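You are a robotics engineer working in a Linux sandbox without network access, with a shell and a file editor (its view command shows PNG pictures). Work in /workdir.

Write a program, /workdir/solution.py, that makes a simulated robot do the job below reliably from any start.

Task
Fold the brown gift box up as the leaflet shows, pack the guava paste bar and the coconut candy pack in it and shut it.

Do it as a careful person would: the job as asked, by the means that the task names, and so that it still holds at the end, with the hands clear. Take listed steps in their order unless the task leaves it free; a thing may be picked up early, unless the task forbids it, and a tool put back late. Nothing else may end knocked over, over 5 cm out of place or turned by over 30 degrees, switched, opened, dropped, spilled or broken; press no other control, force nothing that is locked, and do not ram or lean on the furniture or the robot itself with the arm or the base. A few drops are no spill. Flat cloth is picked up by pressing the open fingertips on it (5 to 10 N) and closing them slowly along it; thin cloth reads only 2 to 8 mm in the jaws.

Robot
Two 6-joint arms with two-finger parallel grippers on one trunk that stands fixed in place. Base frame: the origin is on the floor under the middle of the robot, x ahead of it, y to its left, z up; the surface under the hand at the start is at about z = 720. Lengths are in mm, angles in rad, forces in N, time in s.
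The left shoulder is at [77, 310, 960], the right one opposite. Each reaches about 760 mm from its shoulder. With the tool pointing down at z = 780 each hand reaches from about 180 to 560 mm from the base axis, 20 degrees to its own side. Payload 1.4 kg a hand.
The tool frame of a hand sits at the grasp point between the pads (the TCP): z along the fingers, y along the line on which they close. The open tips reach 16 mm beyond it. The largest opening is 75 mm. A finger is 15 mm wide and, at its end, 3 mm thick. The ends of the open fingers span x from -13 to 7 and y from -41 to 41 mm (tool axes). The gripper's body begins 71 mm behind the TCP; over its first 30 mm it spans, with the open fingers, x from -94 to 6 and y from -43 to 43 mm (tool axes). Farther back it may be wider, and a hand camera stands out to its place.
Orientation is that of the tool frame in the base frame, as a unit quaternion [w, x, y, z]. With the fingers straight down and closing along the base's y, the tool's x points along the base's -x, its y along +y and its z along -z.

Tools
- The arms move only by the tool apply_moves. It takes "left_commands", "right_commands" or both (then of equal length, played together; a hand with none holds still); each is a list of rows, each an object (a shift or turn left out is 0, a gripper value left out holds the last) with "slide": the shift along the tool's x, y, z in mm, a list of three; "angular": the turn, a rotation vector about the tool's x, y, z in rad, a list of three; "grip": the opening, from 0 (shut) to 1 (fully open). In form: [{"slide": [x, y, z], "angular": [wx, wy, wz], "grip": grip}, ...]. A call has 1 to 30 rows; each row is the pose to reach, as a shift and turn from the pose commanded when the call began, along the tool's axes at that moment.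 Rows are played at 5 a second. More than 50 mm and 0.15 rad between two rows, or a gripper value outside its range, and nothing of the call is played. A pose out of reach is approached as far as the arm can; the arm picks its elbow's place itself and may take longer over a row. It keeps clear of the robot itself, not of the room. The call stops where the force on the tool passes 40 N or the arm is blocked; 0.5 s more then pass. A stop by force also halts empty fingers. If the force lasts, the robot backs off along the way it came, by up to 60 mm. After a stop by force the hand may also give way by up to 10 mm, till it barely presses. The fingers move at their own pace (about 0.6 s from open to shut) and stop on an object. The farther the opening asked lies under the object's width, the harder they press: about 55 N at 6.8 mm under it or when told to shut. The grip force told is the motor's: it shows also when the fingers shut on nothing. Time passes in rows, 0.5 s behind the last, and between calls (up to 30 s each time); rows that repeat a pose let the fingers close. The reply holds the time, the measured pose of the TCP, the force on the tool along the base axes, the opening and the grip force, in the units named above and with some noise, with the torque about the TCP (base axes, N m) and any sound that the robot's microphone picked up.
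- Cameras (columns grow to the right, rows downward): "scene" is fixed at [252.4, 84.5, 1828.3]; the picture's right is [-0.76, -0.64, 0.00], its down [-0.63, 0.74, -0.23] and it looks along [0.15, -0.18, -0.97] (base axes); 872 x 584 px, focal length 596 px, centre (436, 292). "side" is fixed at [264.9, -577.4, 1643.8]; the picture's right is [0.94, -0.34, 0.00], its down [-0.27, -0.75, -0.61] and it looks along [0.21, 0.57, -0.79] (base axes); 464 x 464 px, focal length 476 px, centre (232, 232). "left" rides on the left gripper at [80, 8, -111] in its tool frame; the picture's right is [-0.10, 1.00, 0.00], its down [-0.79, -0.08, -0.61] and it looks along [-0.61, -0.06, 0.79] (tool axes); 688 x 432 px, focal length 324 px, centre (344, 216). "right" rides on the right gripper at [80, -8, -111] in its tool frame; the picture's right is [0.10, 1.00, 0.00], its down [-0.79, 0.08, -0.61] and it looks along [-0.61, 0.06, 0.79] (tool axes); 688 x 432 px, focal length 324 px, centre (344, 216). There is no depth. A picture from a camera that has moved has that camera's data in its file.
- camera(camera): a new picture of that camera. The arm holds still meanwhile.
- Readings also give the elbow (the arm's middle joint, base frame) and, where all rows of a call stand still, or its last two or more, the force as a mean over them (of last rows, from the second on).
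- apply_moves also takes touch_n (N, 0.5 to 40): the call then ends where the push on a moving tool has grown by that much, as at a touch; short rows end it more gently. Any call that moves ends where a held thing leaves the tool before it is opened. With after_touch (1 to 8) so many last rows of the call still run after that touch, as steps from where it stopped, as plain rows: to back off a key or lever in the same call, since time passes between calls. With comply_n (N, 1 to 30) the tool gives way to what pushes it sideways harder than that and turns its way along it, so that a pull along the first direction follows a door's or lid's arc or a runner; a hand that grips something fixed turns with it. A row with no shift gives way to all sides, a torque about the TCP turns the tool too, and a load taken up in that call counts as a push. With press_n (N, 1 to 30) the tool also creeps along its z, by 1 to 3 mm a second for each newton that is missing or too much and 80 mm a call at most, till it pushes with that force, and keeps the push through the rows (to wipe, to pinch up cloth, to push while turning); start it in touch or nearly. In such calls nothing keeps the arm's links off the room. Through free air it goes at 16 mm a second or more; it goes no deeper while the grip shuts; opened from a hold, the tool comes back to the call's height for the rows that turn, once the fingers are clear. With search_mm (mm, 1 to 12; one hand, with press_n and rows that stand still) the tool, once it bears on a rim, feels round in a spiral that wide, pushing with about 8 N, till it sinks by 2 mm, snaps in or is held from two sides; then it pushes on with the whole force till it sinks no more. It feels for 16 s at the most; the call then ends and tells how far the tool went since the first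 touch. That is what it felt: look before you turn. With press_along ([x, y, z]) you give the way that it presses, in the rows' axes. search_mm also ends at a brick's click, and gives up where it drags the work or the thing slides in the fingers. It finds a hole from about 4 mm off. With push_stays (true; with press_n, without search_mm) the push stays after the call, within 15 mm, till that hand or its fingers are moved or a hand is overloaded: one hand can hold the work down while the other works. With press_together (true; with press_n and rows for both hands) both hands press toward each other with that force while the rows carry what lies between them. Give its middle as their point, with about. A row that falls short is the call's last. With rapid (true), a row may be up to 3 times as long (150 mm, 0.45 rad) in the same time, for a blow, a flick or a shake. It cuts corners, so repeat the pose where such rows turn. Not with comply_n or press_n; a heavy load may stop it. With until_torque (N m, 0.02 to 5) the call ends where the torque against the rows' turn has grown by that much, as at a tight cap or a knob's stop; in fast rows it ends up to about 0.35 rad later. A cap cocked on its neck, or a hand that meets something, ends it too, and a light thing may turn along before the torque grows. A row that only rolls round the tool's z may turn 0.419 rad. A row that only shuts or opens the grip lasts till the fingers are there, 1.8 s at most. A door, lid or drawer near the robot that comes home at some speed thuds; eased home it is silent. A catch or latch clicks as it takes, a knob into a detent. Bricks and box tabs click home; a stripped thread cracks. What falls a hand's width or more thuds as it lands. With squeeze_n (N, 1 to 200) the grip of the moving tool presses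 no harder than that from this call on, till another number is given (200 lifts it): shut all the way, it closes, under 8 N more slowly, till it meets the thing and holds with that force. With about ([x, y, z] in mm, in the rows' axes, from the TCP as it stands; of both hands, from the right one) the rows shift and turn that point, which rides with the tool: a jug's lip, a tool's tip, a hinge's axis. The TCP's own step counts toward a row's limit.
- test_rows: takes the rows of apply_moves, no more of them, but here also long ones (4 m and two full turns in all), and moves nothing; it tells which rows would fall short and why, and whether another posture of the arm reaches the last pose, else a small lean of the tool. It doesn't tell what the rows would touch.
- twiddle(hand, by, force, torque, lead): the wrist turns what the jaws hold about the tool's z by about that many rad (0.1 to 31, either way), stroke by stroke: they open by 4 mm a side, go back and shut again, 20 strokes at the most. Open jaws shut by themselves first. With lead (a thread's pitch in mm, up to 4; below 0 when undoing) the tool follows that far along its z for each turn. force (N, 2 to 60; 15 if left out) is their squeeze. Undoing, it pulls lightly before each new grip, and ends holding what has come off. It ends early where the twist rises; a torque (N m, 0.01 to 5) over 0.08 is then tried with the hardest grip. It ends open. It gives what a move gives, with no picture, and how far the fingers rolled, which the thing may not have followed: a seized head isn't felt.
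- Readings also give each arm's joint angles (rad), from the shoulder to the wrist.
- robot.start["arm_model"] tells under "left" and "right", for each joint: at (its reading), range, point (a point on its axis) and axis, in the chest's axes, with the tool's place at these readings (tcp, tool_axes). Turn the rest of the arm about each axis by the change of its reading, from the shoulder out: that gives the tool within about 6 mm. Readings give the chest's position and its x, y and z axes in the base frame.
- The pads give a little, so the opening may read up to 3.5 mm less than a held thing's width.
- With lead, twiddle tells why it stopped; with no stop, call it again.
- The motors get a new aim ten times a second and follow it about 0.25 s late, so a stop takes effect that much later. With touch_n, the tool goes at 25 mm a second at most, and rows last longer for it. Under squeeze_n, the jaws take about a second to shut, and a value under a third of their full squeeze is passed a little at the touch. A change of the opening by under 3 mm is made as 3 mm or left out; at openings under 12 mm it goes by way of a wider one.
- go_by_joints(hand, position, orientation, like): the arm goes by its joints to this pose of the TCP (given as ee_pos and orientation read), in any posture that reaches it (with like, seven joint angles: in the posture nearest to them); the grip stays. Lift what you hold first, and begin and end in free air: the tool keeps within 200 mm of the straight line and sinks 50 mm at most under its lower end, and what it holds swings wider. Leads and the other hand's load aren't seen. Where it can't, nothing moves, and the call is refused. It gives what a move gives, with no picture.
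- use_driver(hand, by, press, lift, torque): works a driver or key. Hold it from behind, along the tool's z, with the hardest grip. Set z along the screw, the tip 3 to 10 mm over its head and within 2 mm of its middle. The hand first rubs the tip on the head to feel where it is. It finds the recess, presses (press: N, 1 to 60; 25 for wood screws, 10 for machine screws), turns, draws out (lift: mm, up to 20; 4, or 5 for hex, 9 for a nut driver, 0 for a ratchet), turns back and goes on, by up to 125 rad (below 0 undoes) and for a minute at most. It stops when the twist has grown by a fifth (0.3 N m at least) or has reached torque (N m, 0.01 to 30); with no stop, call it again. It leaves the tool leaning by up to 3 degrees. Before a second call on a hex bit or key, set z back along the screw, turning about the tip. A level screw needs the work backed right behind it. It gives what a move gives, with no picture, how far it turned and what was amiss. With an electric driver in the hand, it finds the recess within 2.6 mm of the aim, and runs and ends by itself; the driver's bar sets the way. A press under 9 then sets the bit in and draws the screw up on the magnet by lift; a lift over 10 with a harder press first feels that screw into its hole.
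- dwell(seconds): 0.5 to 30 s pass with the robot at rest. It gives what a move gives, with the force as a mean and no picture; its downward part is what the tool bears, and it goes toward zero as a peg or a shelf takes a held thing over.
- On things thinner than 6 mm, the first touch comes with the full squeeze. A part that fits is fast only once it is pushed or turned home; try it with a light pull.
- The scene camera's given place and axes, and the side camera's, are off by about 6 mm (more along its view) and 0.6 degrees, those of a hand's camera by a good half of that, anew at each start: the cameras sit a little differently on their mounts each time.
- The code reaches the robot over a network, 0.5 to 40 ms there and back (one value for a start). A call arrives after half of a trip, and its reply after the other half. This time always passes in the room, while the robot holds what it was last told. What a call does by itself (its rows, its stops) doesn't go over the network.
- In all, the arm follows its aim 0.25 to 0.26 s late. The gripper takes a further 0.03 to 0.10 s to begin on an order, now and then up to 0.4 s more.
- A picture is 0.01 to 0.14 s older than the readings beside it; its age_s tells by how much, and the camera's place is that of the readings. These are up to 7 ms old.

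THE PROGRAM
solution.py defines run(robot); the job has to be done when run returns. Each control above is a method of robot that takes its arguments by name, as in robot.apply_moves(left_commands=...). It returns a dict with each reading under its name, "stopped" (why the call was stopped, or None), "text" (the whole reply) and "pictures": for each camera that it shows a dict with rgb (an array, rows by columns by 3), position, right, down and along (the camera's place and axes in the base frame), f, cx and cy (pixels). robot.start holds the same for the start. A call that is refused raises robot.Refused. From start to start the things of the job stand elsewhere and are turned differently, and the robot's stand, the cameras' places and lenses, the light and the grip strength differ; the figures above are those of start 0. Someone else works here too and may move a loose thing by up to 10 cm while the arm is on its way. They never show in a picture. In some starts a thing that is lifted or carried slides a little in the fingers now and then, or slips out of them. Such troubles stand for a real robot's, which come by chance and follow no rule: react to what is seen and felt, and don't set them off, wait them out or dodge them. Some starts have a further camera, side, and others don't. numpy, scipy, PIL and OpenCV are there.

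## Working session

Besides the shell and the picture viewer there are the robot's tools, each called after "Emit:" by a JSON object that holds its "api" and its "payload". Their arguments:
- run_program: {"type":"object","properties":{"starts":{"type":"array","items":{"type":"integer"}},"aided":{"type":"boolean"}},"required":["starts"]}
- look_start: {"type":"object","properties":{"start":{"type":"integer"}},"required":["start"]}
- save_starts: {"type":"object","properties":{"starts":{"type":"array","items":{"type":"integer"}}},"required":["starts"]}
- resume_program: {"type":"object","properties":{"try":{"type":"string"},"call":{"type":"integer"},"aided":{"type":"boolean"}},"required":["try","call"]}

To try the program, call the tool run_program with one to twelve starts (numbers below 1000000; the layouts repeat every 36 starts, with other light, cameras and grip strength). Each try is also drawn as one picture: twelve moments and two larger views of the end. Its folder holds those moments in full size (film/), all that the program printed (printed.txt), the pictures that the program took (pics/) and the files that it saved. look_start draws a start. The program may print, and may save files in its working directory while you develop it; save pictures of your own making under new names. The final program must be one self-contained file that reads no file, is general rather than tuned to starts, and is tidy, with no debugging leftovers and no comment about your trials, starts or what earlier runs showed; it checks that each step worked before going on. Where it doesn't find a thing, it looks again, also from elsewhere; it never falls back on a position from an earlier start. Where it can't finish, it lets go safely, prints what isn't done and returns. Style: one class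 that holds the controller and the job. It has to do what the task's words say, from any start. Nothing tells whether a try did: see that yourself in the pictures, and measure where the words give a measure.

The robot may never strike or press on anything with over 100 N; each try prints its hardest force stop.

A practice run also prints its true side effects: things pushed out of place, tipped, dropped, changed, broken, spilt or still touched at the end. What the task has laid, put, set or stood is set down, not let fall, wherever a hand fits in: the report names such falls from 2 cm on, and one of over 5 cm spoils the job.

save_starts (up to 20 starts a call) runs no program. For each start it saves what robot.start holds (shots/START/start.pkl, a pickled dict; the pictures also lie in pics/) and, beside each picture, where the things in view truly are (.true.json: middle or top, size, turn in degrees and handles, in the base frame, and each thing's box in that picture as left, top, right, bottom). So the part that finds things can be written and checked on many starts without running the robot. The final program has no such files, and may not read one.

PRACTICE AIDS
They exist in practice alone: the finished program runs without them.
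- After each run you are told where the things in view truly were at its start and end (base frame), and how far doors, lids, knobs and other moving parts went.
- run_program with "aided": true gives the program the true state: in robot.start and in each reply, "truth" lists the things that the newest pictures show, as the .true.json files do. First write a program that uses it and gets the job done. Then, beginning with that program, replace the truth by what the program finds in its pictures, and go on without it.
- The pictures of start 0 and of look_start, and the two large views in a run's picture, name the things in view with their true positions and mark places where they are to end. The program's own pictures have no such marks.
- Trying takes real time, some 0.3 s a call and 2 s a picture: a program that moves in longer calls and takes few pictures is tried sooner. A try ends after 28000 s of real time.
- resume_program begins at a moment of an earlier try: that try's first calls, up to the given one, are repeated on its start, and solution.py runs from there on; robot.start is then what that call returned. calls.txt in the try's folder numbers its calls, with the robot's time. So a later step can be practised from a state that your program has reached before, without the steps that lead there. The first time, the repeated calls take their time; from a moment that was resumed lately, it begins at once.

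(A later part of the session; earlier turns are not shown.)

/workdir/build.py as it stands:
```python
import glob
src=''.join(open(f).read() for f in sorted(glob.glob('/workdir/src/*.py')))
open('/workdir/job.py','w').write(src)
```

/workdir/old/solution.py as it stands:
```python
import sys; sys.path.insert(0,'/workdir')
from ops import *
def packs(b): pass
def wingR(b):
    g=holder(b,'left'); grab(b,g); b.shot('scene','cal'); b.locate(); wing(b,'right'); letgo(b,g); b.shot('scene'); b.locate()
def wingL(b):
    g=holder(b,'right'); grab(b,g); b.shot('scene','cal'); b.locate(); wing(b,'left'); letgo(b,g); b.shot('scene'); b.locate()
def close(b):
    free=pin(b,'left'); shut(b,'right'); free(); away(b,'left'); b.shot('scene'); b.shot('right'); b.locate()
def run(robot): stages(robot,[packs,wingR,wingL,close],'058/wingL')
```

```bash
cd /workdir && ls && wc -l src/*.py && cat go.sh && cat solution.py && ls runs | tail -20
```

```text
__pycache__
box.py
build.py
cal.py
cal2.py
cal3.py
cal4.py
ck
dev.py
dry.py
dryrun.py
e.py
ed.py
fake.py
geo.py
go.sh
job.py
kin.py
lg.sh
lib.py
old
ops.py
ov.py
pics
pk.py
reach.py
runs
sh.sh
sh2.sh
shots
show.py
sm.py
solution.py
src
start0
summ.py
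t.py
t1.py
t2.py
t3.py
t4.py
t4b.py
t5.py
t6.py
t7.py
t8.py
tips.py
tr.sh
util.py
v
  250 src/a_head.py
  268 src/b_arm.py
  285 src/c_vision.py
  215 src/d_sight.py
  276 src/e_blank.py
  272 src/f_sides.py
  231 src/g_packs.py
   94 src/h_job.py
 1891 total
#!/bin/bash
cd /workdir; python build.py; cat > solution.py <<EOT
import sys; sys.path.insert(0,'/workdir')
import dev
def run(robot): dev.main(robot,$1)
EOT
import sys; sys.path.insert(0,'/workdir')
import dev
def run(robot): dev.main(robot,verbose=('shut_lid',),split=30,tries=2)
067_start7
068_start7
069_start0
069_start10
069_start17
069_start18
069_start19
069_start2
069_start21
069_start24
069_start26
069_start29
069_start6
069_start7
070_start24
071_start0
072_start0
073_start19
074_start19
075_start26
```

```bash
cd /workdir && cat src/a_head.py src/b_arm.py
```

```text
"""Folds the roll-end gift box, packs the two sweets in it and shuts it.

Box frame: origin under the middle of the floor, x along the box toward its right side wall,
y toward the lid, z up. Lengths are in mm, forces in N, and angles in degrees unless they
are joint angles.
"""
import itertools
import re

import cv2
import numpy as np
from scipy.optimize import least_squares, minimize

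TABLE = 720.0
HANDS = ('left', 'right')
SIGN = {'left': -1, 'right': 1}
OTHER = {'left': 'right', 'right': 'left'}
TIP = np.array([0.0, 0.0, 15.0])
OPEN = 75.0
# The trunk's radius, and the front face and top of the plate that carries the arms.
TRUNK, PLATE_FRONT, PLATE_TOP = 175.0, 160.0, 895.0

JOINTS = [0, 1, 3, 4, 5, 6]
LOWER = np.array([-2.5, -1.45, 0.42, -1.5, 0.1, -2.0])
UPPER = np.array([2.9, 2.0, 2.95, 1.5, 3.04, 2.0])
STIFFNESS = np.array([80, 80, 80, 10, 10, 10]) * 1000.0
LINK_WEIGHT = np.array([0, 1.47, 0.98, 0.47, 0.4, 0.7]) * 9.81
SAG = np.radians([0, 0.05, 0.19, 0.6, 0.5, 0]) / 1000
POSTURES = ([0, 0.8, 1.2, 0.9, 1.57, 0], [0, 0.6, 2.0, -0.3, 1.57, 0])

# Balls (x, y, z, radius) that enclose the gripper's body and camera, and one finger.
HAND_BALLS = np.array(
    [(x, y, -70, 14) for x in (-82, -56, -31, -6) for y in (-30, 0, 30)]
    + [(-44, 0, z, 33) for z in (-105, -135, -166)]
    + [(-90, 0, -166, 40), (10, 0, -120, 12), (35, 0, -120, 12), (58, 0, -120, 12),
       (83, 0, -119, 24)], float)
FINGER_BALLS = np.array(
    [(0, 1, 11, 4), (-2, 2, 3, 6), (-12, 2, -4, 7), (-2, 3, -8, 7), (-24, 3, -16, 8),
     (-6, 4, -22, 9), (-38, 4, -28, 9), (-20, 5, -32, 10), (-6, 8, -44, 11), (-32, 8, -46, 12),
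     (-58, 8, -46, 12)], float)

FINGER_OUTLINE = np.array([(5.85, 6.3, -7), (5.85, 2.6, 15), (5.85, 0, 15), (-5.3, 0, 15), (-16.3, 0, 3)])

# How far the six joints, the arm's base and the hand's camera may be off; a point ahead of a camera.
ERROR_SPREAD = np.r_[np.radians([2.5] * 6), 5, 5, 5, np.radians([1] * 3), 0.4, 0.4, 0.4, np.radians([0.4] * 3)]
FOCUS = np.array([0.0, 0.0, 130.0])
# The right hand's azimuth, tilt, roll and height for the calibration's pictures.
ROUGH_LEANS = [(0, 0, 0, 130), (0, 22, 0, 90), (90, 35, 90, 110), (70, 10, 30, 100), (180, 10, -180, 70)]
FINE_LEANS = [(90, 55, 90, 45), (60, 50, 90, 70), (90, 25, 90, 50), (-90, 30, -90, 50), (0, 0, 0, 40),
              (90, 5, 0, 60), (90, 25, 0, 50), (90, 20, 40, 140)]

PACKS = {'guava paste bar': (110.0, 48.0, 20.0), 'coconut candy pack': (118.0, 50.0, 18.0)}
# A grip on a pack: the tilt along it, the distance behind its middle, and the skew.
PACK_GRIPS = [(12, 0, 0), (25, 0, 0), (25, 20, 0), (12, 0, 12), (12, 0, -12), (38, 0, 0), (38, 20, 0)]
SIDE_LANE = (0, 62, 355)
PLOUGH_LANE = (55, 68, 420)
SIDE_CREASES = {'outer': 90, 'strip': 88, 'inner': 92, 'front ear': 90, 'back ear': 90}
CREASE_RANGES = dict(front=(0, 96), back=(0, 100), lid=(-48, 96), tuck=(0, 104), outer=(0, 96), strip=(0, 96),
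                     inner=(0, 112), ear=(-52, 112), wing=(-8, 124))
STROKE_SPOTS = [(0, 242), (0, 165), (0, 82), (0, 0), (0, -85)] + [
    (s * x, y) for s in (1, -1) for x, y in ((108, -82), (108, 82), (120, 0), (102, 166), (188, 0))]


class Setback(Exception):
    """A step did not go as planned and may be tried again."""


def box_panels():
    """name -> (parent, a point of its crease, direction away from it, outline), all laid flat."""
    panels = {
        'floor': (None, (0, 0), (0, 1), [(-88, -51.5), (88, -51.5), (88, 51.5), (-88, 51.5)]),
        'front': ('floor', (0, -51.5), (0, -1), [(-85, -51.5), (-85, -114), (85, -114), (85, -51.5)]),
        'back': ('floor', (0, 51.5), (0, 1), [(85, 51.5), (85, 114.5), (-85, 114.5), (-85, 51.5)]),
        'lid': ('back', (0, 114.5), (0, 1),
                [(76.5, 114.5), (76.5, 213.5), (-76.5, 213.5), (-76.5, 114.5)]),
        'tuck': ('lid', (0, 213.5), (0, 1),
                 [(72.5, 213.5), (72.5, 252), (69, 263), (62, 269.5), (54, 271.5), (-54, 271.5),
                  (-62, 269.5), (-69, 263), (-72.5, 252), (-72.5, 213.5)])}
    sides = {
        'outer': ('floor', 88, [(88, -52.7), (151, -52.7), (151, 52.7), (88, 52.7)]),
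        'strip': ('outer', 151, [(151, -48.5), (158, -48.5), (158, 48.5), (151, 48.5)]),
        'inner': ('strip', 158, [(158, -48.3), (217.5, -45.3), (217.5, 45.3), (158, 48.3)]),
        'front ear': ('front', 85, [(85, -111.7), (106, -110.7), (131.5, -96), (131.5, -58),
                                    (128, -54.5), (85, -54.5)]),
        'back ear': ('back', 85, [(85, 54.5), (128, 54.5), (131.5, 58), (131.5, 96), (106, 110.7),
                                  (85, 111.7)]),
        'wing': ('lid', 76.5, [(76.5, 116.7), (90, 120.5), (104, 129.7), (117.7, 143.3),
                               (130, 159.5), (130, 188), (76.5, 206.7)])}
    for name, (parent, crease, outline) in sides.items():
        for side, s in SIGN.items():
            panels[f'{side} {name}'] = (f'{side} {parent}' if parent in sides else parent,
                                        (s * crease, 0), (s, 0), [(s * x, y) for x, y in outline][::s])
    return panels


def make_shape(panels, thickness):
    """Adds to the panels what the fitting needs: points along their edges and their half-planes."""
    names = list(panels)
    owner, points, normals = [], [], []
    planes = np.zeros((len(names), 10, 3))
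    moves = np.eye(len(names), dtype=bool)
    for k, (parent, _, _, outline) in enumerate(panels.values()):
        if parent:
            moves[k] |= moves[names.index(parent)]
        corners = np.array(outline, float)
        for j, (a, b) in enumerate(zip(corners, np.roll(corners, -1, 0))):
            normal = unit([b[1] - a[1], a[0] - b[0]])
            planes[k, j] = *normal, -normal @ a
            count = max(1, int(norm(b - a) / 5))
            for i in range(count):
                owner.append(k)
                points.append((*(a + (i + 0.5) / count * (b - a)), 0))
                normals.append((*normal, 0))
    return dict(panels=panels, names=names, half=thickness / 2, planes=planes, moves=moves,
                owner=np.array(owner), points=np.array(points), normals=np.array(normals))


def norm(v):
    return np.linalg.norm(v, axis=-1)


def unit(v):
    v = np.asarray(v, float)
    return v / (norm(v)[..., None] + 1e-12)


def cross(a, b):
    a, b = np.asarray(a, float), np.asarray(b, float)
    return a[..., [1, 2, 0]] * b[..., [2, 0, 1]] - a[..., [2, 0, 1]] * b[..., [1, 2, 0]]


def wrap(angle):
    return (angle + 180) % 360 - 180


def cos_sin(angle):
    return np.array([np.cos(np.radians(angle)), np.sin(np.radians(angle))])


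def turn(vector):
    return cv2.Rodrigues(np.asarray(vector, float))[0]


def turn_of(rotation):
    return cv2.Rodrigues(np.ascontiguousarray(rotation))[0].ravel()


def rx(angle):
    return turn((np.radians(angle), 0, 0))


def ry(angle):
    return turn((0, np.radians(angle), 0))


def rz(angle):
    return turn((0, 0, np.radians(angle)))


def frame(rotation, point, anchor=(0, 0, 0)):
    """The pose with this rotation that has its own point `anchor` at `point`."""
    pose = np.eye(4)
    pose[:3, :3] = rotation
    pose[:3, 3] = np.asarray(point, float) - rotation @ np.asarray(anchor, float)
    return pose


def twist(step, about):
    """A shift step[:3] with a turn step[3:] (rad) about a point."""
    return frame(turn(step[3:]), about + step[:3], about)


def on_table(x, y, yaw):
    return frame(rz(yaw), (x, y, TABLE))


def place_of(pose):
    return np.array([pose[0, 3], pose[1, 3], np.degrees(np.arctan2(pose[1, 0], pose[0, 0]))])


def at(pose, points):
    return np.asarray(points, float) @ pose[:3, :3].T + pose[:3, 3]


def inv(pose):
    return frame(pose[:3, :3].T, (0, 0, 0), pose[:3, 3])


def axes(z, y):
    z = unit(z)
    y = unit(y - z * (z @ y))
    return np.c_[cross(y, z), y, z]


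def lean(azimuth, tilt, roll=0):
    """Fingers tilted from straight down toward an azimuth; unrolled, the camera is underneath."""
    return rz(azimuth) @ ry(180 - tilt) @ rz(roll)


def finger(side, width):
    """The tip of the finger on the given side of the tool's y."""
    return TIP + (0, side * width / 2, 0)


def backed(pose, distance):
    return pose @ frame(np.eye(3), (0, 0, -distance))


def raised(pose, height):
    return frame(np.eye(3), (0, 0, height)) @ pose


def blend(a, b, t):
    rotation = turn(t * turn_of(b[:3, :3] @ a[:3, :3].T)) @ a[:3, :3]
    return frame(rotation, a[:3, 3] + t * (b[:3, 3] - a[:3, 3]))


def rows_between(a, b, step, angle=0.1):
    spin = norm(turn_of(b[:3, :3] @ a[:3, :3].T))
    return int(np.ceil(max(norm(b[:3, 3] - a[:3, 3]) / step, spin / angle, 1e-6)))


def ball_gap(a, b):
    return (norm(a[:, None, :3] - b[:, :3]) - a[:, 3:] - b[:, 3]).min()


def project(view, points):
    local = at(inv(view['pose']), points)
    return view['centre'] + view['f'] * local[..., :2] / np.maximum(local[..., 2:], 5)


def sample(image, pixels):
    pixels = np.asarray(pixels, np.float32)
    return cv2.remap(image, pixels[..., 0], pixels[..., 1], cv2.INTER_LINEAR)


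BOX = make_shape(box_panels(), 3.0)
SHAPES = {'box': BOX}
for _name, (_l, _w, _h) in PACKS.items():
    _outline = np.array([(-1, -1), (1, -1), (1, 1), (-1, 1)]) * (_l / 2, _w / 2)
    SHAPES[_name] = make_shape({'floor': (None, (0, 0), (0, 1), _outline)}, _h)

# The map of the table: cell size, and x and y of each cell.
CELL = 4.0
MAP = np.stack(np.meshgrid(np.arange(40, 1000, CELL), np.arange(-760, 760, CELL), indexing='ij'), -1)


class GiftBoxJob:
    """The controller of both arms, the vision and the job."""

    def __init__(self, robot):
        self.robot = robot
        self.arm, self.mount, self.error, self.q, self.aim_q = {}, {}, {}, {}, {}
        self.reading, self.sent, self.pose, self.aim = {}, {}, {}, {}
        for hand in HANDS:
            model = robot.start['arm_model'][hand]
            chest = np.array(robot.start['chest position'], float).round()
            tool = np.array(model['tool_axes'], float)
            self.arm[hand] = dict(
                at=np.array(model['at'])[JOINTS], points=np.array(model['point'])[JOINTS] + chest,
                axes=unit(np.array(model['axis'])[JOINTS]),
                tool=frame(axes(tool[2], tool[1]), chest + model['tcp']))
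            s = -SIGN[hand]
            along = unit((-0.607, -0.06 * s, 0.792))
            self.mount[hand] = frame(axes(along, cross(along, (-0.099 * s, 0.995, 0))), (80, 8 * s, -111))
            self.error[hand] = np.zeros(18)
        self.width = {hand: OPEN for hand in HANDS}
        self.calibrated = {hand: np.zeros(18) for hand in HANDS}
        self.error.update(scene=np.zeros(6))
        self.sightings = []
        self.box = dict(shape=BOX, pose=on_table(400, 0, 0), angles=dict.fromkeys(BOX['names'][1:], 0.0))
        self.things = {'box': self.box}
        self.table = self.scene = self.lead = self.grasp = None
        self.clicks = 0
        self.latched, self.packed, self.parked = [], [], {}
        self.take(robot.start, reset=True)

    # ---- The arms' geometry. error: 6 joint offsets, a twist of the base, a twist of the camera.

    def chain(self, hand, q, nominal=False):
        """The tool's pose, and a point and the axis of each joint."""
        arm = self.arm[hand]
        pose = np.eye(4) if nominal else twist(self.error[hand][6:12], arm['points'][0])
        rotation, shift = pose[:3, :3], pose[:3, 3]
        points, directions = np.empty((6, 3)), np.empty((6, 3))
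        for i, (point, axis) in enumerate(zip(arm['points'], arm['axes'])):
            points[i], directions[i] = rotation @ point + shift, rotation @ axis
            rotation = rotation @ turn(axis * (q[i] - arm['at'][i]))
            shift = points[i] - rotation @ point
        return frame(rotation, shift) @ arm['tool'], points, directions

    def ik(self, hand, pose, q=None, nominal=False):
        """Joint angles for a pose, and their least distance from a limit (below 0: out of reach)."""
        q = np.array(self.aim_q[hand] if q is None else q, float)
        for _ in range(30):
            now, points, directions = self.chain(hand, q, nominal)
            miss = np.r_[pose[:3, 3] - now[:3, 3], 200 * turn_of(pose[:3, :3] @ now[:3, :3].T)]
            if np.abs(miss).max() < 0.05:
                read = q - self.error[hand][:6]
                return q, min((read - LOWER).min(), (UPPER - read).min())
            jacobian = np.c_[cross(directions, now[:3, 3] - points), 200 * directions]
            step = np.linalg.solve(jacobian @ jacobian.T + 25 * np.eye(6), jacobian @ miss)
            q += step * min(1, 0.4 / np.abs(step).max())
        return q, -1.0

    def posture(self, hand, pose):
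        best = self.ik(hand, pose, POSTURES[0])
        return best if best[1] > 0 else max(best, self.ik(hand, pose, POSTURES[1]), key=lambda r: r[1])

    def droop(self, hand, q):
        """How far the true joint angles lie from those that are read."""
        pose, points, directions = self.chain(hand, q, nominal=True)
        centres = np.array([points[0], *(points[1:5] + points[2:6]) / 2, at(pose, (-44, 0, -95))])
        torques = [directions[i] @ cross(LINK_WEIGHT[i:] @ (centres[i:] - points[i]), (0, 0, -1))
                   for i in range(6)]
        return self.error[hand][:6] + SAG * torques

    def true_joints(self, hand, reading):
        guess = np.array(self.last[f'{hand}_joint angles'])[JOINTS]
        q = self.ik(hand, reading, guess, nominal=True)[0]
        return q + self.droop(hand, q)

    def as_read(self, hand, q):
        read = q - self.droop(hand, q - self.error[hand][:6])
        return self.chain(hand, read, nominal=True)[0]

    def balls(self, hand, q, width):
        """Balls round the hand (first) and the arm."""
        pose, points, _ = self.chain(hand, q)
        parts = [HAND_BALLS] + [FINGER_BALLS * (1, s, 1, 1) + (0, s * width / 2, 0, 0) for s in (1, -1)]
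        parts = [np.c_[at(pose, part[:, :3]), part[:, 3]] for part in parts]
        for k, count, radius in ((4, 3, 34), (3, 7, 38), (2, 7, 44)):
            parts.append(np.c_[np.linspace(points[k], points[k - 1], count), np.full(count, radius)])
        return np.vstack(parts)

    def headroom(self, hand, q, width):
        """The hand's least distance from the trunk and the leaflet."""
        balls = self.balls(hand, q, width)[:-14]
        x, y, z, radius = balls.T
        foot, low, high = self.table['leaflet']
        slope = (foot - x) * 0.83 + (z - TABLE) * 0.55
        outside = np.maximum.reduce([slope, low - y, y - high, z - TABLE - 290])
        plate = np.maximum(x - PLATE_FRONT, z - PLATE_TOP)
        return (np.minimum.reduce([np.hypot(x, y) - TRUNK, x - 120, plate, outside]) - radius).min()

    def clearance(self, hand, q, width):
        """The arm's least distance from anything."""
        balls = self.balls(hand, q, width)
        other = self.balls(OTHER[hand], self.aim_q[OTHER[hand]], self.width[OTHER[hand]])
        gaps = [ball_gap(balls, other), (balls[:, 2] - balls[:, 3]).min() - TABLE, self.headroom(hand, q, width)]
        for thing in self.things.values():
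            if not thing.get('held'):
                gaps.append((self.distance(thing, balls[:, :3]) - balls[:, 3]).min())
        return min(gaps)

    def reachable(self, hand, poses, width=OPEN):
        """The poses' worst margin, in mm; 200 mm count as one radian to a joint's limit."""
        worst = np.inf
        for pose in poses:
            q, margin = self.posture(hand, pose)
            if margin < 0:
                return 200 * margin - 100
            worst = min(worst, 200 * margin, self.headroom(hand, q, width))
        return worst

    # ---- Motion. A key is (pose, opening) or (pose, opening, least number of rows).

    def take(self, reply, reset=False):
        self.clicks += 'click' in reply['text']
        if 'left_ee_pos' in reply:
            self.last = reply
            for hand in HANDS:
                w, *vector = reply[f'{hand}_orientation']
                rotation = turn(2 * np.arctan2(norm(vector), w) * unit(vector))
                self.reading[hand] = frame(rotation, reply[f'{hand}_ee_pos'])
            if reset:
                self.sent = dict(self.reading)
            self.update_poses()
        return reply

    def update_poses(self):
        for hand in HANDS:
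            self.q[hand] = self.true_joints(hand, self.reading[hand])
            self.aim_q[hand] = self.true_joints(hand, self.sent[hand])
            self.pose[hand] = self.chain(hand, self.q[hand])[0]
            self.aim[hand] = self.chain(hand, self.aim_q[hand])[0]

    def opening(self, hand):
        return self.last[f'{hand}_width']

    def wait(self, seconds):
        self.take(self.robot.dwell(seconds=seconds))

    def play(self, paths, **options):
        """Plays, for each hand, a list of (pose, opening), one for each row."""
        halts = 0
        while all(paths.values()):
            commands, count = {}, min(30, len(next(iter(paths.values()))))
            for hand, path in paths.items():
                q, origin, rows = self.aim_q[hand], inv(self.sent[hand]), []
                for pose, width in path[:count]:
                    q = self.ik(hand, pose, q)[0]
                    self.sent[hand] = self.as_read(hand, q)
                    step = origin @ self.sent[hand]
                    rows.append(dict(slide=step[:3, 3].tolist(), angular=turn_of(step[:3, :3]).tolist(),
                                     grip=float(np.clip(width / OPEN, 0, 1))))
                commands[f'{hand}_commands'] = rows
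                self.width[hand] = path[count - 1][1]
            idle = {hand: [(self.aim[hand], self.width[hand])] for hand in HANDS if hand not in paths
                    and norm(self.aim[hand][:3, 3] - self.pose[hand][:3, 3]) > 8}
            try:
                reply = self.robot.apply_moves(**commands, **options)
            except self.robot.Refused as refusal:
                for hand in paths:
                    self.sent[hand] = self.as_read(hand, self.aim_q[hand])
                raise Setback(f'a move was refused: {refusal}')
            text, options = reply['text'], {}
            short = re.search(r'out of reach.*?row (\d+)', text)
            freed = re.search(r'stopped in row (\d+).*left the tool', text)
            self.take(reply, reset=bool(reply['stopped'] or short))
            halts += bool(short) + 0.2 * bool(freed)
            if halts > 3 or reply['stopped'] and not (freed or short):
                raise Setback(f'a move was stopped: {reply["stopped"] or "out of reach"}')
            if short or freed:
                count = int(short[1]) if short else max(1, int(freed[1]) - 1)
            paths = {hand: path[count:] or (path[-1:] if freed else []) for hand, path in paths.items()}
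            if (short or freed) and all(paths.values()):
                paths = self.rejoin({**idle, **paths})

    def rejoin(self, rests):
        """Leads the hands from where a stop left them back onto the rest of their paths."""
        lead = max(rows_between(self.aim[hand], rest[0][0], 40, 0.12) for hand, rest in rests.items())
        length = max(map(len, rests.values()))
        return {hand: [(blend(self.aim[hand], rest[0][0], i / lead), rest[0][1]) for i in range(1, lead)]
                + rest + rest[-1:] * (length - len(rest)) for hand, rest in rests.items()}

    def move_hands(self, keys, step=20, **options):
        """Moves the hands in straight lines from key to key, by `step` mm a row at most."""
        paths, poses = {hand: [] for hand in keys}, dict(self.aim)
        for stage in zip(*keys.values()):
            rows = max(max([rows_between(poses[hand], key[0], step), *key[2:]])
                       for hand, key in zip(keys, stage))
            for hand, (pose, width, *_) in zip(keys, stage):
                paths[hand] += [(blend(poses[hand], pose, (i + 1) / rows), width) for i in range(rows)]
                poses[hand] = pose
        self.play(paths, **options)

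    def move(self, hand, *keys, step=20, **options):
        self.move_hands({hand: keys}, step, **options)

    def track(self, hand, *keys, gain=0.6, step=8):
        """Goes from key to key, each time making up for a share of the joints' give so far."""
        for pose, *rest in keys:
            give = gain * (self.aim_q[hand] - self.q[hand])
            self.move(hand, (self.chain(hand, self.ik(hand, pose)[0] + give)[0], *rest), step=step)

    def pushing(self, hand, pose, force, point=TIP):
        """The pose to ask for, so that the hand stands at `pose` and exerts the force there."""
        q = self.ik(hand, pose)[0]
        _, points, directions = self.chain(hand, q)
        return self.chain(hand, q + cross(directions, at(pose, point) - points) @ force / STIFFNESS)[0]

    def bearing(self, hand, pose, weight, point=TIP):
        return self.pushing(hand, pose, np.array([0, 0, -weight]), point)

    def joint_path(self, hand, postures):
        path = [self.aim_q[hand]]
        for goal in postures:
            start, rows = path[-1], 1 + int(np.abs(goal - path[-1]).max() / 0.25)
            while True:
                part = np.linspace(start, goal, rows + 1)
                poses = [self.chain(hand, q)[0] for q in part]
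                if all(rows_between(a, b, 42, 0.13) == 1 for a, b in zip(poses, poses[1:])):
                    break
                rows += 1 + rows // 8
            path += list(part[1:])
        return path

    def route(self, hand, pose, width):
        """A way by the joints through free air, direct or with a detour upward."""
        goal, margin = self.posture(hand, pose)
        if margin < 0:
            raise Setback('a pose is out of reach')
        size = max(width, self.width[hand])
        enough = min(18, *(self.clearance(hand, q, size) - 2 for q in (self.aim_q[hand], goal)))
        here, rest = self.aim[hand], self.rest_pose(hand)
        best = -np.inf, None
        for detour in ([], [raised(pose, 60)], [raised(here, 60)], [raised(here, 70), raised(pose, 70)],
                       [rest], [raised(here, 70), rest, raised(pose, 70)],
                       [raised(here, 130), raised(pose, 130)]):
            postures = [self.posture(hand, via) for via in detour]
            if all(margin > 0.03 for _, margin in postures):
                path = self.joint_path(hand, [q for q, _ in postures] + [goal])
                room = min(self.clearance(hand, q, size) for q in path)
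                if room > best[0]:
                    best = room, path
                if room >= enough:
                    break
        return [(self.chain(hand, q)[0], width) for q in best[1][1:] + [goal]]

    def travel(self, hand, pose, width):
        self.play({hand: self.route(hand, pose, width)})

    def rest_pose(self, hand, wide=False):
        """Beside the work, with the camera on it; `wide`: out of the scene camera's way."""
        s = -SIGN[hand]
        if wide:
            return frame(lean(0, 15), (285, s * 500, 930), TIP)
        return frame(lean(-s * 90, 20, -s * 90), (380, s * 300, 900), TIP)

    def withdraw(self, *hands, wide=False):
        """Takes the hands to their rest poses."""
        routes = {hand: self.route(hand, self.rest_pose(hand, wide), OPEN) for hand in hands
                  if rows_between(self.aim[hand], self.rest_pose(hand, wide), 15) > 1}
        if routes:
            length = max(map(len, routes.values()))
            self.play({hand: way + way[-1:] * (length - len(way)) for hand, way in routes.items()})
```

```bash
cd /workdir && cat src/e_blank.py src/h_job.py
```

```text
    # ---- Places on the box.

    def hinge(self, name, angle=None, box=None, **others):
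        """The frame on a crease: x along it, y out along the panel, z off the panel's inner face."""
        box = box or self.box
        angles = {**box['angles'], **others, **({} if angle is None else {name: angle})}
        _, point, (x, y), _ = BOX['panels'][name]
        panel = self.frames({**box, 'angles': angles})[BOX['names'].index(name)]
        return panel @ frame(np.array([(y, x, 0), (-x, y, 0), (0, 0, 1)], float), (*point, 0))

    def on_box(self, rotation, point, anchor=TIP):
        return self.box['pose'] @ frame(rotation, point, anchor)

    def angle(self, name):
        return self.box['angles'][name]

    def expect(self, **angles):
        self.box['angles'] = {**self.box['angles'], **angles}

    def flat_place(self):
        """Where the blank lies for its first folds: with the lid toward the leading hand."""
        s, x = SIGN[self.lead], min(max(386, self.table['front'] + 55), self.table['leaflet'][0] - 236)
        return np.array([x, s * (8 - 1.15 * max(x - 386, 0)), 270 - 90 * s])

    def work_place(self):
        """Where the box stands for all else: with the front wall toward the robot."""
        return np.array([min(max(425, self.table['front'] + 75), self.table['leaflet'][0] - 175), 0, 270])

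    def offset_from(self, place):
        change = place - place_of(self.box['pose'])
        return np.r_[change[:2], wrap(change[2])]

    def lies_at(self, place, distance, angle):
        change = self.offset_from(place)
        return norm(change[:2]) < distance and abs(change[2]) < angle

    # ---- The flat blank.

    def stroke_path(self, length):
        """Poses that take the blank toward its place, clear of the trunk, the leaflet and the table's edge."""
        start, change = place_of(self.box['pose']), self.offset_from(self.flat_place())
        change[2] *= 1.1
        shares = np.linspace(0, 1, 9)
        places = start + shares[:, None] * change * length * min(1, 60 / (abs(change[2]) + 1e-6))
        spans = np.array([BOX['points'] @ rz(yaw)[0] for yaw in places[:, 2]])
        low = np.maximum(self.table['front'] + 50, 150 - spans.min(1))
        high = self.table['leaflet'][0] - 12 - spans.max(1)
        excess = np.minimum(np.maximum(places[:, 0], low), high) - places[:, 0]
        places[:, 0] += excess - excess[0] * (1 - shares)
        return [on_table(*place) for place in places]

    def stroke_holds(self, path):
        """For each hand, a spot on the blank to press on and a lean that suit the whole stroke."""
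        options = {hand: [] for hand in HANDS}
        for spot in STROKE_SPOTS:
            track = np.array([at(pose, (*spot, 3)) for pose in path[::4]])
            if track[:, 0].min() < self.table['front'] + 22 or self.distance(self.box, track[:1] - (0, 0, 2)) > 3:
                continue
            for hand, s in SIGN.items():
                for azimuth, tilt, roll in ((80, 22, 90), (80, 22, 0), (40, 35, 0)):
                    rotation = lean(s * azimuth, tilt, s * roll)
                    margin = self.reachable(hand, [frame(rotation, point, TIP) for point in track[::2]], 0)
                    if margin > 10:
                        options[hand].append((spot, rotation, track, min(margin, 40)))

        def merit(pair):
            left, right = pair
            return min(left[3], right[3]) + min((left[2] - right[2])[:, 1].min(), 220)

        for pair in sorted(itertools.product(*options.values()), key=merit, reverse=True)[:12]:
            gaps = []
            for k in range(3):
                a, b = (self.balls(hand, self.posture(hand, frame(rotation, track[k], TIP))[0], 0)
                        for hand, (_, rotation, track, _) in zip(HANDS, pair))
                gaps.append(ball_gap(a, b))
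            if min(gaps) > 30 and norm(np.subtract(pair[0][0], pair[1][0])) > 120:
                return {hand: option[:2] for hand, option in zip(HANDS, pair)}
        return None

    def stroke(self):
        """Slides and turns the blank under one fingertip of each hand."""
        for length in (1, 0.6, 0.3):
            path = self.stroke_path(length)
            holds = self.stroke_holds(path)
            if holds:
                break
        else:
            raise Setback('the blank is out of reach')

        tracks = {hand: np.array([at(pose, (*spot, 3)) for pose in path]) for hand, (spot, _) in holds.items()}

        def keys(*stages):
            result = {hand: [] for hand in HANDS}
            for (hand, track), (k, height, press, drag, rows) in itertools.product(tracks.items(), stages):
                pose = frame(holds[hand][1], track[k] + (0, 0, height), TIP)
                weight = min(10, 50 / norm((self.bearing(hand, pose, 1) - pose)[:3, 3]))
                force = weight * (drag * unit(np.gradient(track, axis=0))[k] - (0, 0, press))
                result[hand].append((self.pushing(hand, pose, force), 0, rows))
            return result

        for hand, ((pose, *_),) in keys((0, 45, 0, 0, 1)).items():
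            self.travel(hand, pose, 0)
        self.look_again()
        self.move_hands(keys((0, 12, 0, 0, 1), (0, 0, 0, 0, 3), (0, 0, 1, 0, 3)))
        goals = {hand: at(self.pose[hand], TIP) + track[-1] - track[0] for hand, track in tracks.items()}
        self.move_hands(keys(*[(k, 0, 1, 0.5, 1) for k in range(9)]), step=15)
        for _ in range(2):
            for hand, track in tracks.items():
                track += np.clip(goals[hand] - at(self.pose[hand], TIP), -15, 15) * (1, 1, 0)
            self.move_hands(keys((8, 0, 1, 0.5, 3)))
        for hand, track in tracks.items():
            track[-1, :2] = at(self.pose[hand], TIP)[:2]
        self.move_hands(keys((8, 0, 0, 0, 3), (8, 70, 0, 0, 1)))
        self.box['pose'] = path[-1]
        self.withdraw(*HANDS)
        self.observe()

    def pinch_up(self, name):
        """Pinches a flat panel between its edge and its crease, and tips it up."""
        hand, s = self.lead, SIGN[self.lead]
        along, flip, top, span = {'front': (-40 * s, s, 50, 62.5), 'tuck': (0, -s, 42, 58.0)}[name]
        wide = min(OPEN, span + 14)
        inset = wide - span - 6

        def key(height, tilt, width, inset, weight=0, share=0.0, rows=1, squeeze=0):
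            rotation = rx(tilt) @ ry(-3 * flip) @ axes((0, 0, -1), (0, flip, 0))
            pose = self.hinge(name, 0) @ frame(rotation, (along, -inset, height), finger(-flip, width))
            return self.bearing(hand, pose, weight, finger(flip, (2 * share - 1) * width)), width - squeeze, rows

        self.travel(hand, key(70, -2.5, wide, inset)[0], wide)
        self.move(hand, key(22, -2.5, wide, inset, rows=5))
        self.look_again(hand)
        self.move(hand, key(10, -2.5, wide, inset), key(1, -2.5, wide, inset, rows=4),
                  key(1, -2.5, wide, inset, 16, 0.25, rows=5), step=5)
        widths = list(np.arange(wide - 3, span - 5.6, -3))
        self.move(hand, *[key(1, -2.5, width, min(inset, width - span + 2.5), 16, 0.25)
                          for width in widths + widths[-1:]])
        self.move(hand, *[key(1 + 3 * cos_sin(tilt)[1], tilt, span - 4.5, -3, 21, rows=2, squeeze=1)
                          for tilt in np.linspace(0, top, top // 6 + 1)])
        self.wait(3)
        self.move(hand, (self.aim[hand], OPEN, 3))
        self.move(hand, key(2, top, OPEN, 3), key(6, top - 6, OPEN, 9), key(8, 8, OPEN, 9), key(80, 8, OPEN, 5))
        self.expect(**{name: 0.45 * top})
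        self.withdraw(hand)
        self.observe(*HANDS, unsure=[name])

    def raise_back(self):
        """One hand pins the floor; the other ploughs under the lid and bends the back wall far over."""
        hand, helper, s = self.lead, OTHER[self.lead], SIGN[self.lead]

        def pin(height, weight=0, rows=1):
            pose = self.on_box(lean(90, 48, -90 * s), (0, -26 - 1.11 * height, 3 + height))
            return self.bearing(helper, pose, weight), 0, rows

        def key(point, tilt=63, force=(0, 0), rows=1):
            crease = self.hinge('back', 0)
            pose = crease @ frame(rx(-tilt) @ axes((0, 0, -1), (0, -s, 0)), (0, *point), TIP)
            return self.pushing(hand, pose, crease[:3, :3] @ (0, *force)), 0, rows

        def arc(angle, force=0, rows=1, radius=54):
            return key(radius * cos_sin(angle) + 3 * cos_sin(angle - 90), 63 - 0.3 * max(angle - 70, 0),
                       -force * cos_sin(angle - 78), rows)

        self.travel(helper, pin(50)[0], 0)
        self.travel(hand, key((260, 60), 50)[0], 0)
        self.look_again(*HANDS)
        self.move(helper, pin(12), pin(0, rows=3), pin(0, 26, rows=6))
        self.move(hand, key((250, 20), 53), key((235, 5), 54), key((195, 5), 57))
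        self.move(hand, key((150, 30)), key((115, 70)), step=12)
        self.track(hand, *[arc(angle, radius=radius) for angle, radius in
                           ((48, 112), (62, 96), (76, 82), (90, 70), (104, 60), (117, 55), (128, 54))], gain=0.8)
        for angle, force in ((135, 5), (141, 10), (147, 14), (151, 17), (155, 20), (158, 23), (161, 26), (163, 30)):
            self.move(hand, arc(angle, force, 4))
            _, out, up = at(inv(self.hinge('back', 0)) @ self.pose[hand], TIP)
            if np.degrees(np.arctan2(up, out)) > 150:
                break
        self.wait(4)
        self.move(hand, arc(150, rows=5), *map(arc, (140, 125, 110, 95, 80, 70)), key((80, 45)),
                  key((150, 60), 55), step=12)
        self.move(helper, pin(0, rows=5), pin(80))
        ears = [f'{side} back ear' for side in HANDS]
        self.expect(back=89, lid=-4, **dict.fromkeys(ears, -24))
        self.withdraw(*HANDS)
        self.observe(*HANDS, unsure=['back', 'lid', *ears])

    # ---- Holding the box by its front wall.

    def holder(self):
        return self.grasp and self.grasp['hand']

    def wall_pose(self, angle, pitch=None, height=0, grasp=None):
        """The holding hand's pose for an angle of the front wall."""
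        grasp = grasp or self.grasp
        rotation = self.hinge('front', pitch or angle, grasp['box'])[:3, :3] @ grasp['rotation']
        return frame(rotation, at(self.hinge('front', angle, grasp['box']), grasp['point']) + (0, 0, height), TIP)

    def wall_key(self, angle, weight=0, height=0, rows=1, width=0):
        hand = self.holder()
        pose = self.bearing(hand, self.wall_pose(angle, height=height), weight)
        return self.chain(hand, self.ik(hand, pose)[0] + self.grasp['give'])[0], width, rows

    def work_wall(self, *keys, step=8):
        """Moves the holding hand; the box follows it."""
        hand = self.holder()
        self.move(hand, *keys, step=step)
        if not 0.8 < self.opening(hand) < 5:
            raise Setback('the front wall is not in the fingers')
        crease = self.pose[hand] @ self.grasp['crease']
        yaw = place_of(crease)[2] + 180
        self.box['pose'] = on_table(*crease[:2, 3] + 51.5 * cos_sin(yaw + 90), yaw)

    def grip_wall(self, hand):
        """Grips the front wall's rim and stands the wall upright."""
        s, angle = SIGN[hand], self.angle('front')
        sideways = abs(self.offset_from(self.work_place())[2]) > 55
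        along, flip, beta = (-20 * s, -s, 5 * s) if sideways else (-52 * s, s, 29 * s)
        pitch = angle if sideways else max(angle, min(angle + 20, 60))
        width = 24 + 0.8 * (pitch - angle)
        grasp = dict(hand=hand, box=self.box, give=0, point=(along, 46 if angle > 80 else 42, 0),
                     rotation=rz(beta) @ axes((0, -1, 0), (0, 0, -flip)))
        self.travel(hand, backed(self.wall_pose(angle, pitch, grasp=grasp), 55), width)
        self.look_again(hand)
        angle = self.angle('front')
        pose = self.wall_pose(angle, pitch, grasp=grasp)
        self.track(hand, (backed(pose, 25), width), (pose, width), step=12)
        self.grasp = dict(grasp, box=dict(self.box))
        self.grasp['crease'] = inv(self.wall_pose(angle)) @ self.hinge('front', 0)
        self.move(hand, (self.wall_pose((angle + pitch) / 2, pitch), width / 2, 2), (self.wall_pose(pitch), 0, 6),
                  squeeze_n=200)
        self.work_wall(*[self.wall_key(a, 6) for a in np.linspace(pitch, 90, 2 + int(abs(90 - pitch) / 10))], step=20)
        self.expect(front=89)

    def carry_box(self, place):
        """Drags the box by its front wall."""
        hand, box = self.holder(), self.grasp['box']
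        start = place_of(box['pose'])
        change = np.r_[place[:2] - start[:2], wrap(place[2] - start[2])]
        keys = []
        for share in np.linspace(0, 1, 7)[1:]:
            box['pose'] = on_table(*start + share * change)
            keys.append(self.wall_key(85, 2))
        self.work_wall(*keys, self.wall_key(85, height=1.5, rows=3), step=10)
        for _ in range(2):
            self.grasp['give'] += self.ik(hand, self.wall_pose(85, height=1.5))[0] - self.q[hand]
            self.work_wall(self.wall_key(85, height=1.5, rows=4))

    def release_box(self):
        hand = self.holder()
        if hand:
            locked = bool(self.latched)
            angle, width = (89, 26) if locked else (55, 36)
            self.move(hand, self.wall_key(89 if locked else 85, 2, rows=3))
            self.grasp['give'] *= locked
            self.move(hand, self.wall_key(angle, 1), self.wall_key(angle, rows=4, width=width),
                      (backed(self.wall_pose(angle), 60), width), step=15)
            self.grasp = None
            self.expect(front=89 if locked else 46)
            self.withdraw(hand)
            self.observe(hand, unsure=['front'])

    def hold_box(self, hand):
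        """Has this hand hold the box down at the work place."""
        if self.holder() == hand:
            return
        self.release_box()
        goal = self.work_place()
        if abs(self.offset_from(goal)[2]) > 55:
            self.grip_wall(hand)
            self.carry_box(np.r_[min(goal[0] + 15, self.flat_place()[0] + 60), 0, 270 + 32 * SIGN[hand]])
            self.release_box()
        self.grip_wall(hand)
        if not self.lies_at(goal, 14, 4):
            self.carry_box(goal)
        self.work_wall(self.wall_key(90, 20, rows=5))
        self.observe(OTHER[hand])

    # ---- The job.

    def back_off(self):
        """After a setback: sets down or lets go of all but the box's wall, and takes the free hands away."""
        for name in PACKS:
            if self.in_fingers(name):
                self.put_back(name)
            elif self.things.get(name, {}).get('held'):
                del self.things[name]
        if self.grasp and not 0.8 < self.opening(self.holder()) < 5:
            self.grasp = None
        hands = [hand for hand in HANDS if hand != self.holder()]
        for hand in hands:
            if self.clearance(hand, self.q[hand], self.opening(hand)) < 25:
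                width = min(self.opening(hand) + 12, OPEN) if self.opening(hand) > 0.8 else 0
                pose = self.pose[hand]
                ways = backed(pose, 70), raised(backed(pose, 35), 50), raised(pose, 70)
                away = next((way for way in ways if self.ik(hand, way)[1] > 0.03), ways[-1])
                self.move(hand, (pose, width, 4), (away, width), squeeze_n=200)
        self.withdraw(*hands)
        self.observe(*hands if self.sightings else (), unsure=list(self.box['angles']) if self.lead else ())

    def recover(self):
        for _ in range(3):
            try:
                return self.back_off()
            except Setback as setback:
                print(f'The hands are not clear yet: {setback}.')

    def until(self, aim, done, step, *arguments, tries=3, tidy=True):
        """Repeats a step till its aim is seen to be reached."""
        for _ in range(tries):
            if done():
                return
            try:
                if tidy:
                    self.make_room()
                if not done():
                    step(*arguments)
            except Setback as setback:
                print(f'Trying again to {aim}: {setback}.')
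                self.recover()
        if not done():
            raise RuntimeError(f'could not {aim}')

    def fold(self, name, least, step, *arguments):
        self.until(f'fold the {name} panel', lambda: self.angle(name) > least, step, *arguments)

    def place_blank(self, distance=20, angle=8):
        self.until('turn the blank', lambda: self.lies_at(self.flat_place(), distance, angle), self.stroke, tries=9)

    def on_flat(self, step, *arguments):
        self.place_blank()
        step(*arguments)

    def work(self):
        self.until('find the blank', lambda: self.sightings, self.explore, tidy=False)
        self.lead = self.lead or ('right' if self.box['pose'][0, 0] < 0 else 'left')
        lead, second = self.lead, OTHER[self.lead]
        self.place_blank(14, 6)
        self.until('calibrate the arms', lambda: len(self.sightings) > 1, self.calibrate, FINE_LEANS)
        self.fold('front', 16, self.on_flat, self.pinch_up, 'front')
        self.fold('tuck', 11, self.on_flat, self.pinch_up, 'tuck')
        self.fold('back', 68, self.on_flat, self.raise_back)
        for hand in (lead, second):
            for ear in (f'{hand} back ear', f'{hand} front ear'):
                self.fold(ear, 74, self.fold_ear, hand, ear)
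            self.until(f'lock the {hand} side wall', lambda: hand in self.latched, self.build_side, hand)
        self.fold('tuck', 45, self.fold_tuck, second)
        for name in PACKS:
            self.until(f'pack the {name}', lambda: name in self.packed, self.pack, name, tries=4)
        for hand in ('right', 'left'):
            self.fold(f'{hand} wing', 84, self.fold_wing, hand)
        self.until('shut the lid', lambda: self.angle('lid') > 87, self.shut_lid, 'right', tries=4)

    def run(self):
        try:
            self.work()
            print('The box is folded, packed and shut.')
        except (RuntimeError, Setback) as trouble:
            print(f'Not done: {trouble}.')
            self.let_go()

    def let_go(self):
        try:
            self.release_box()
        except Setback:
            self.grasp = None
        self.recover()


def run(robot):
    GiftBoxJob(robot).run()
```

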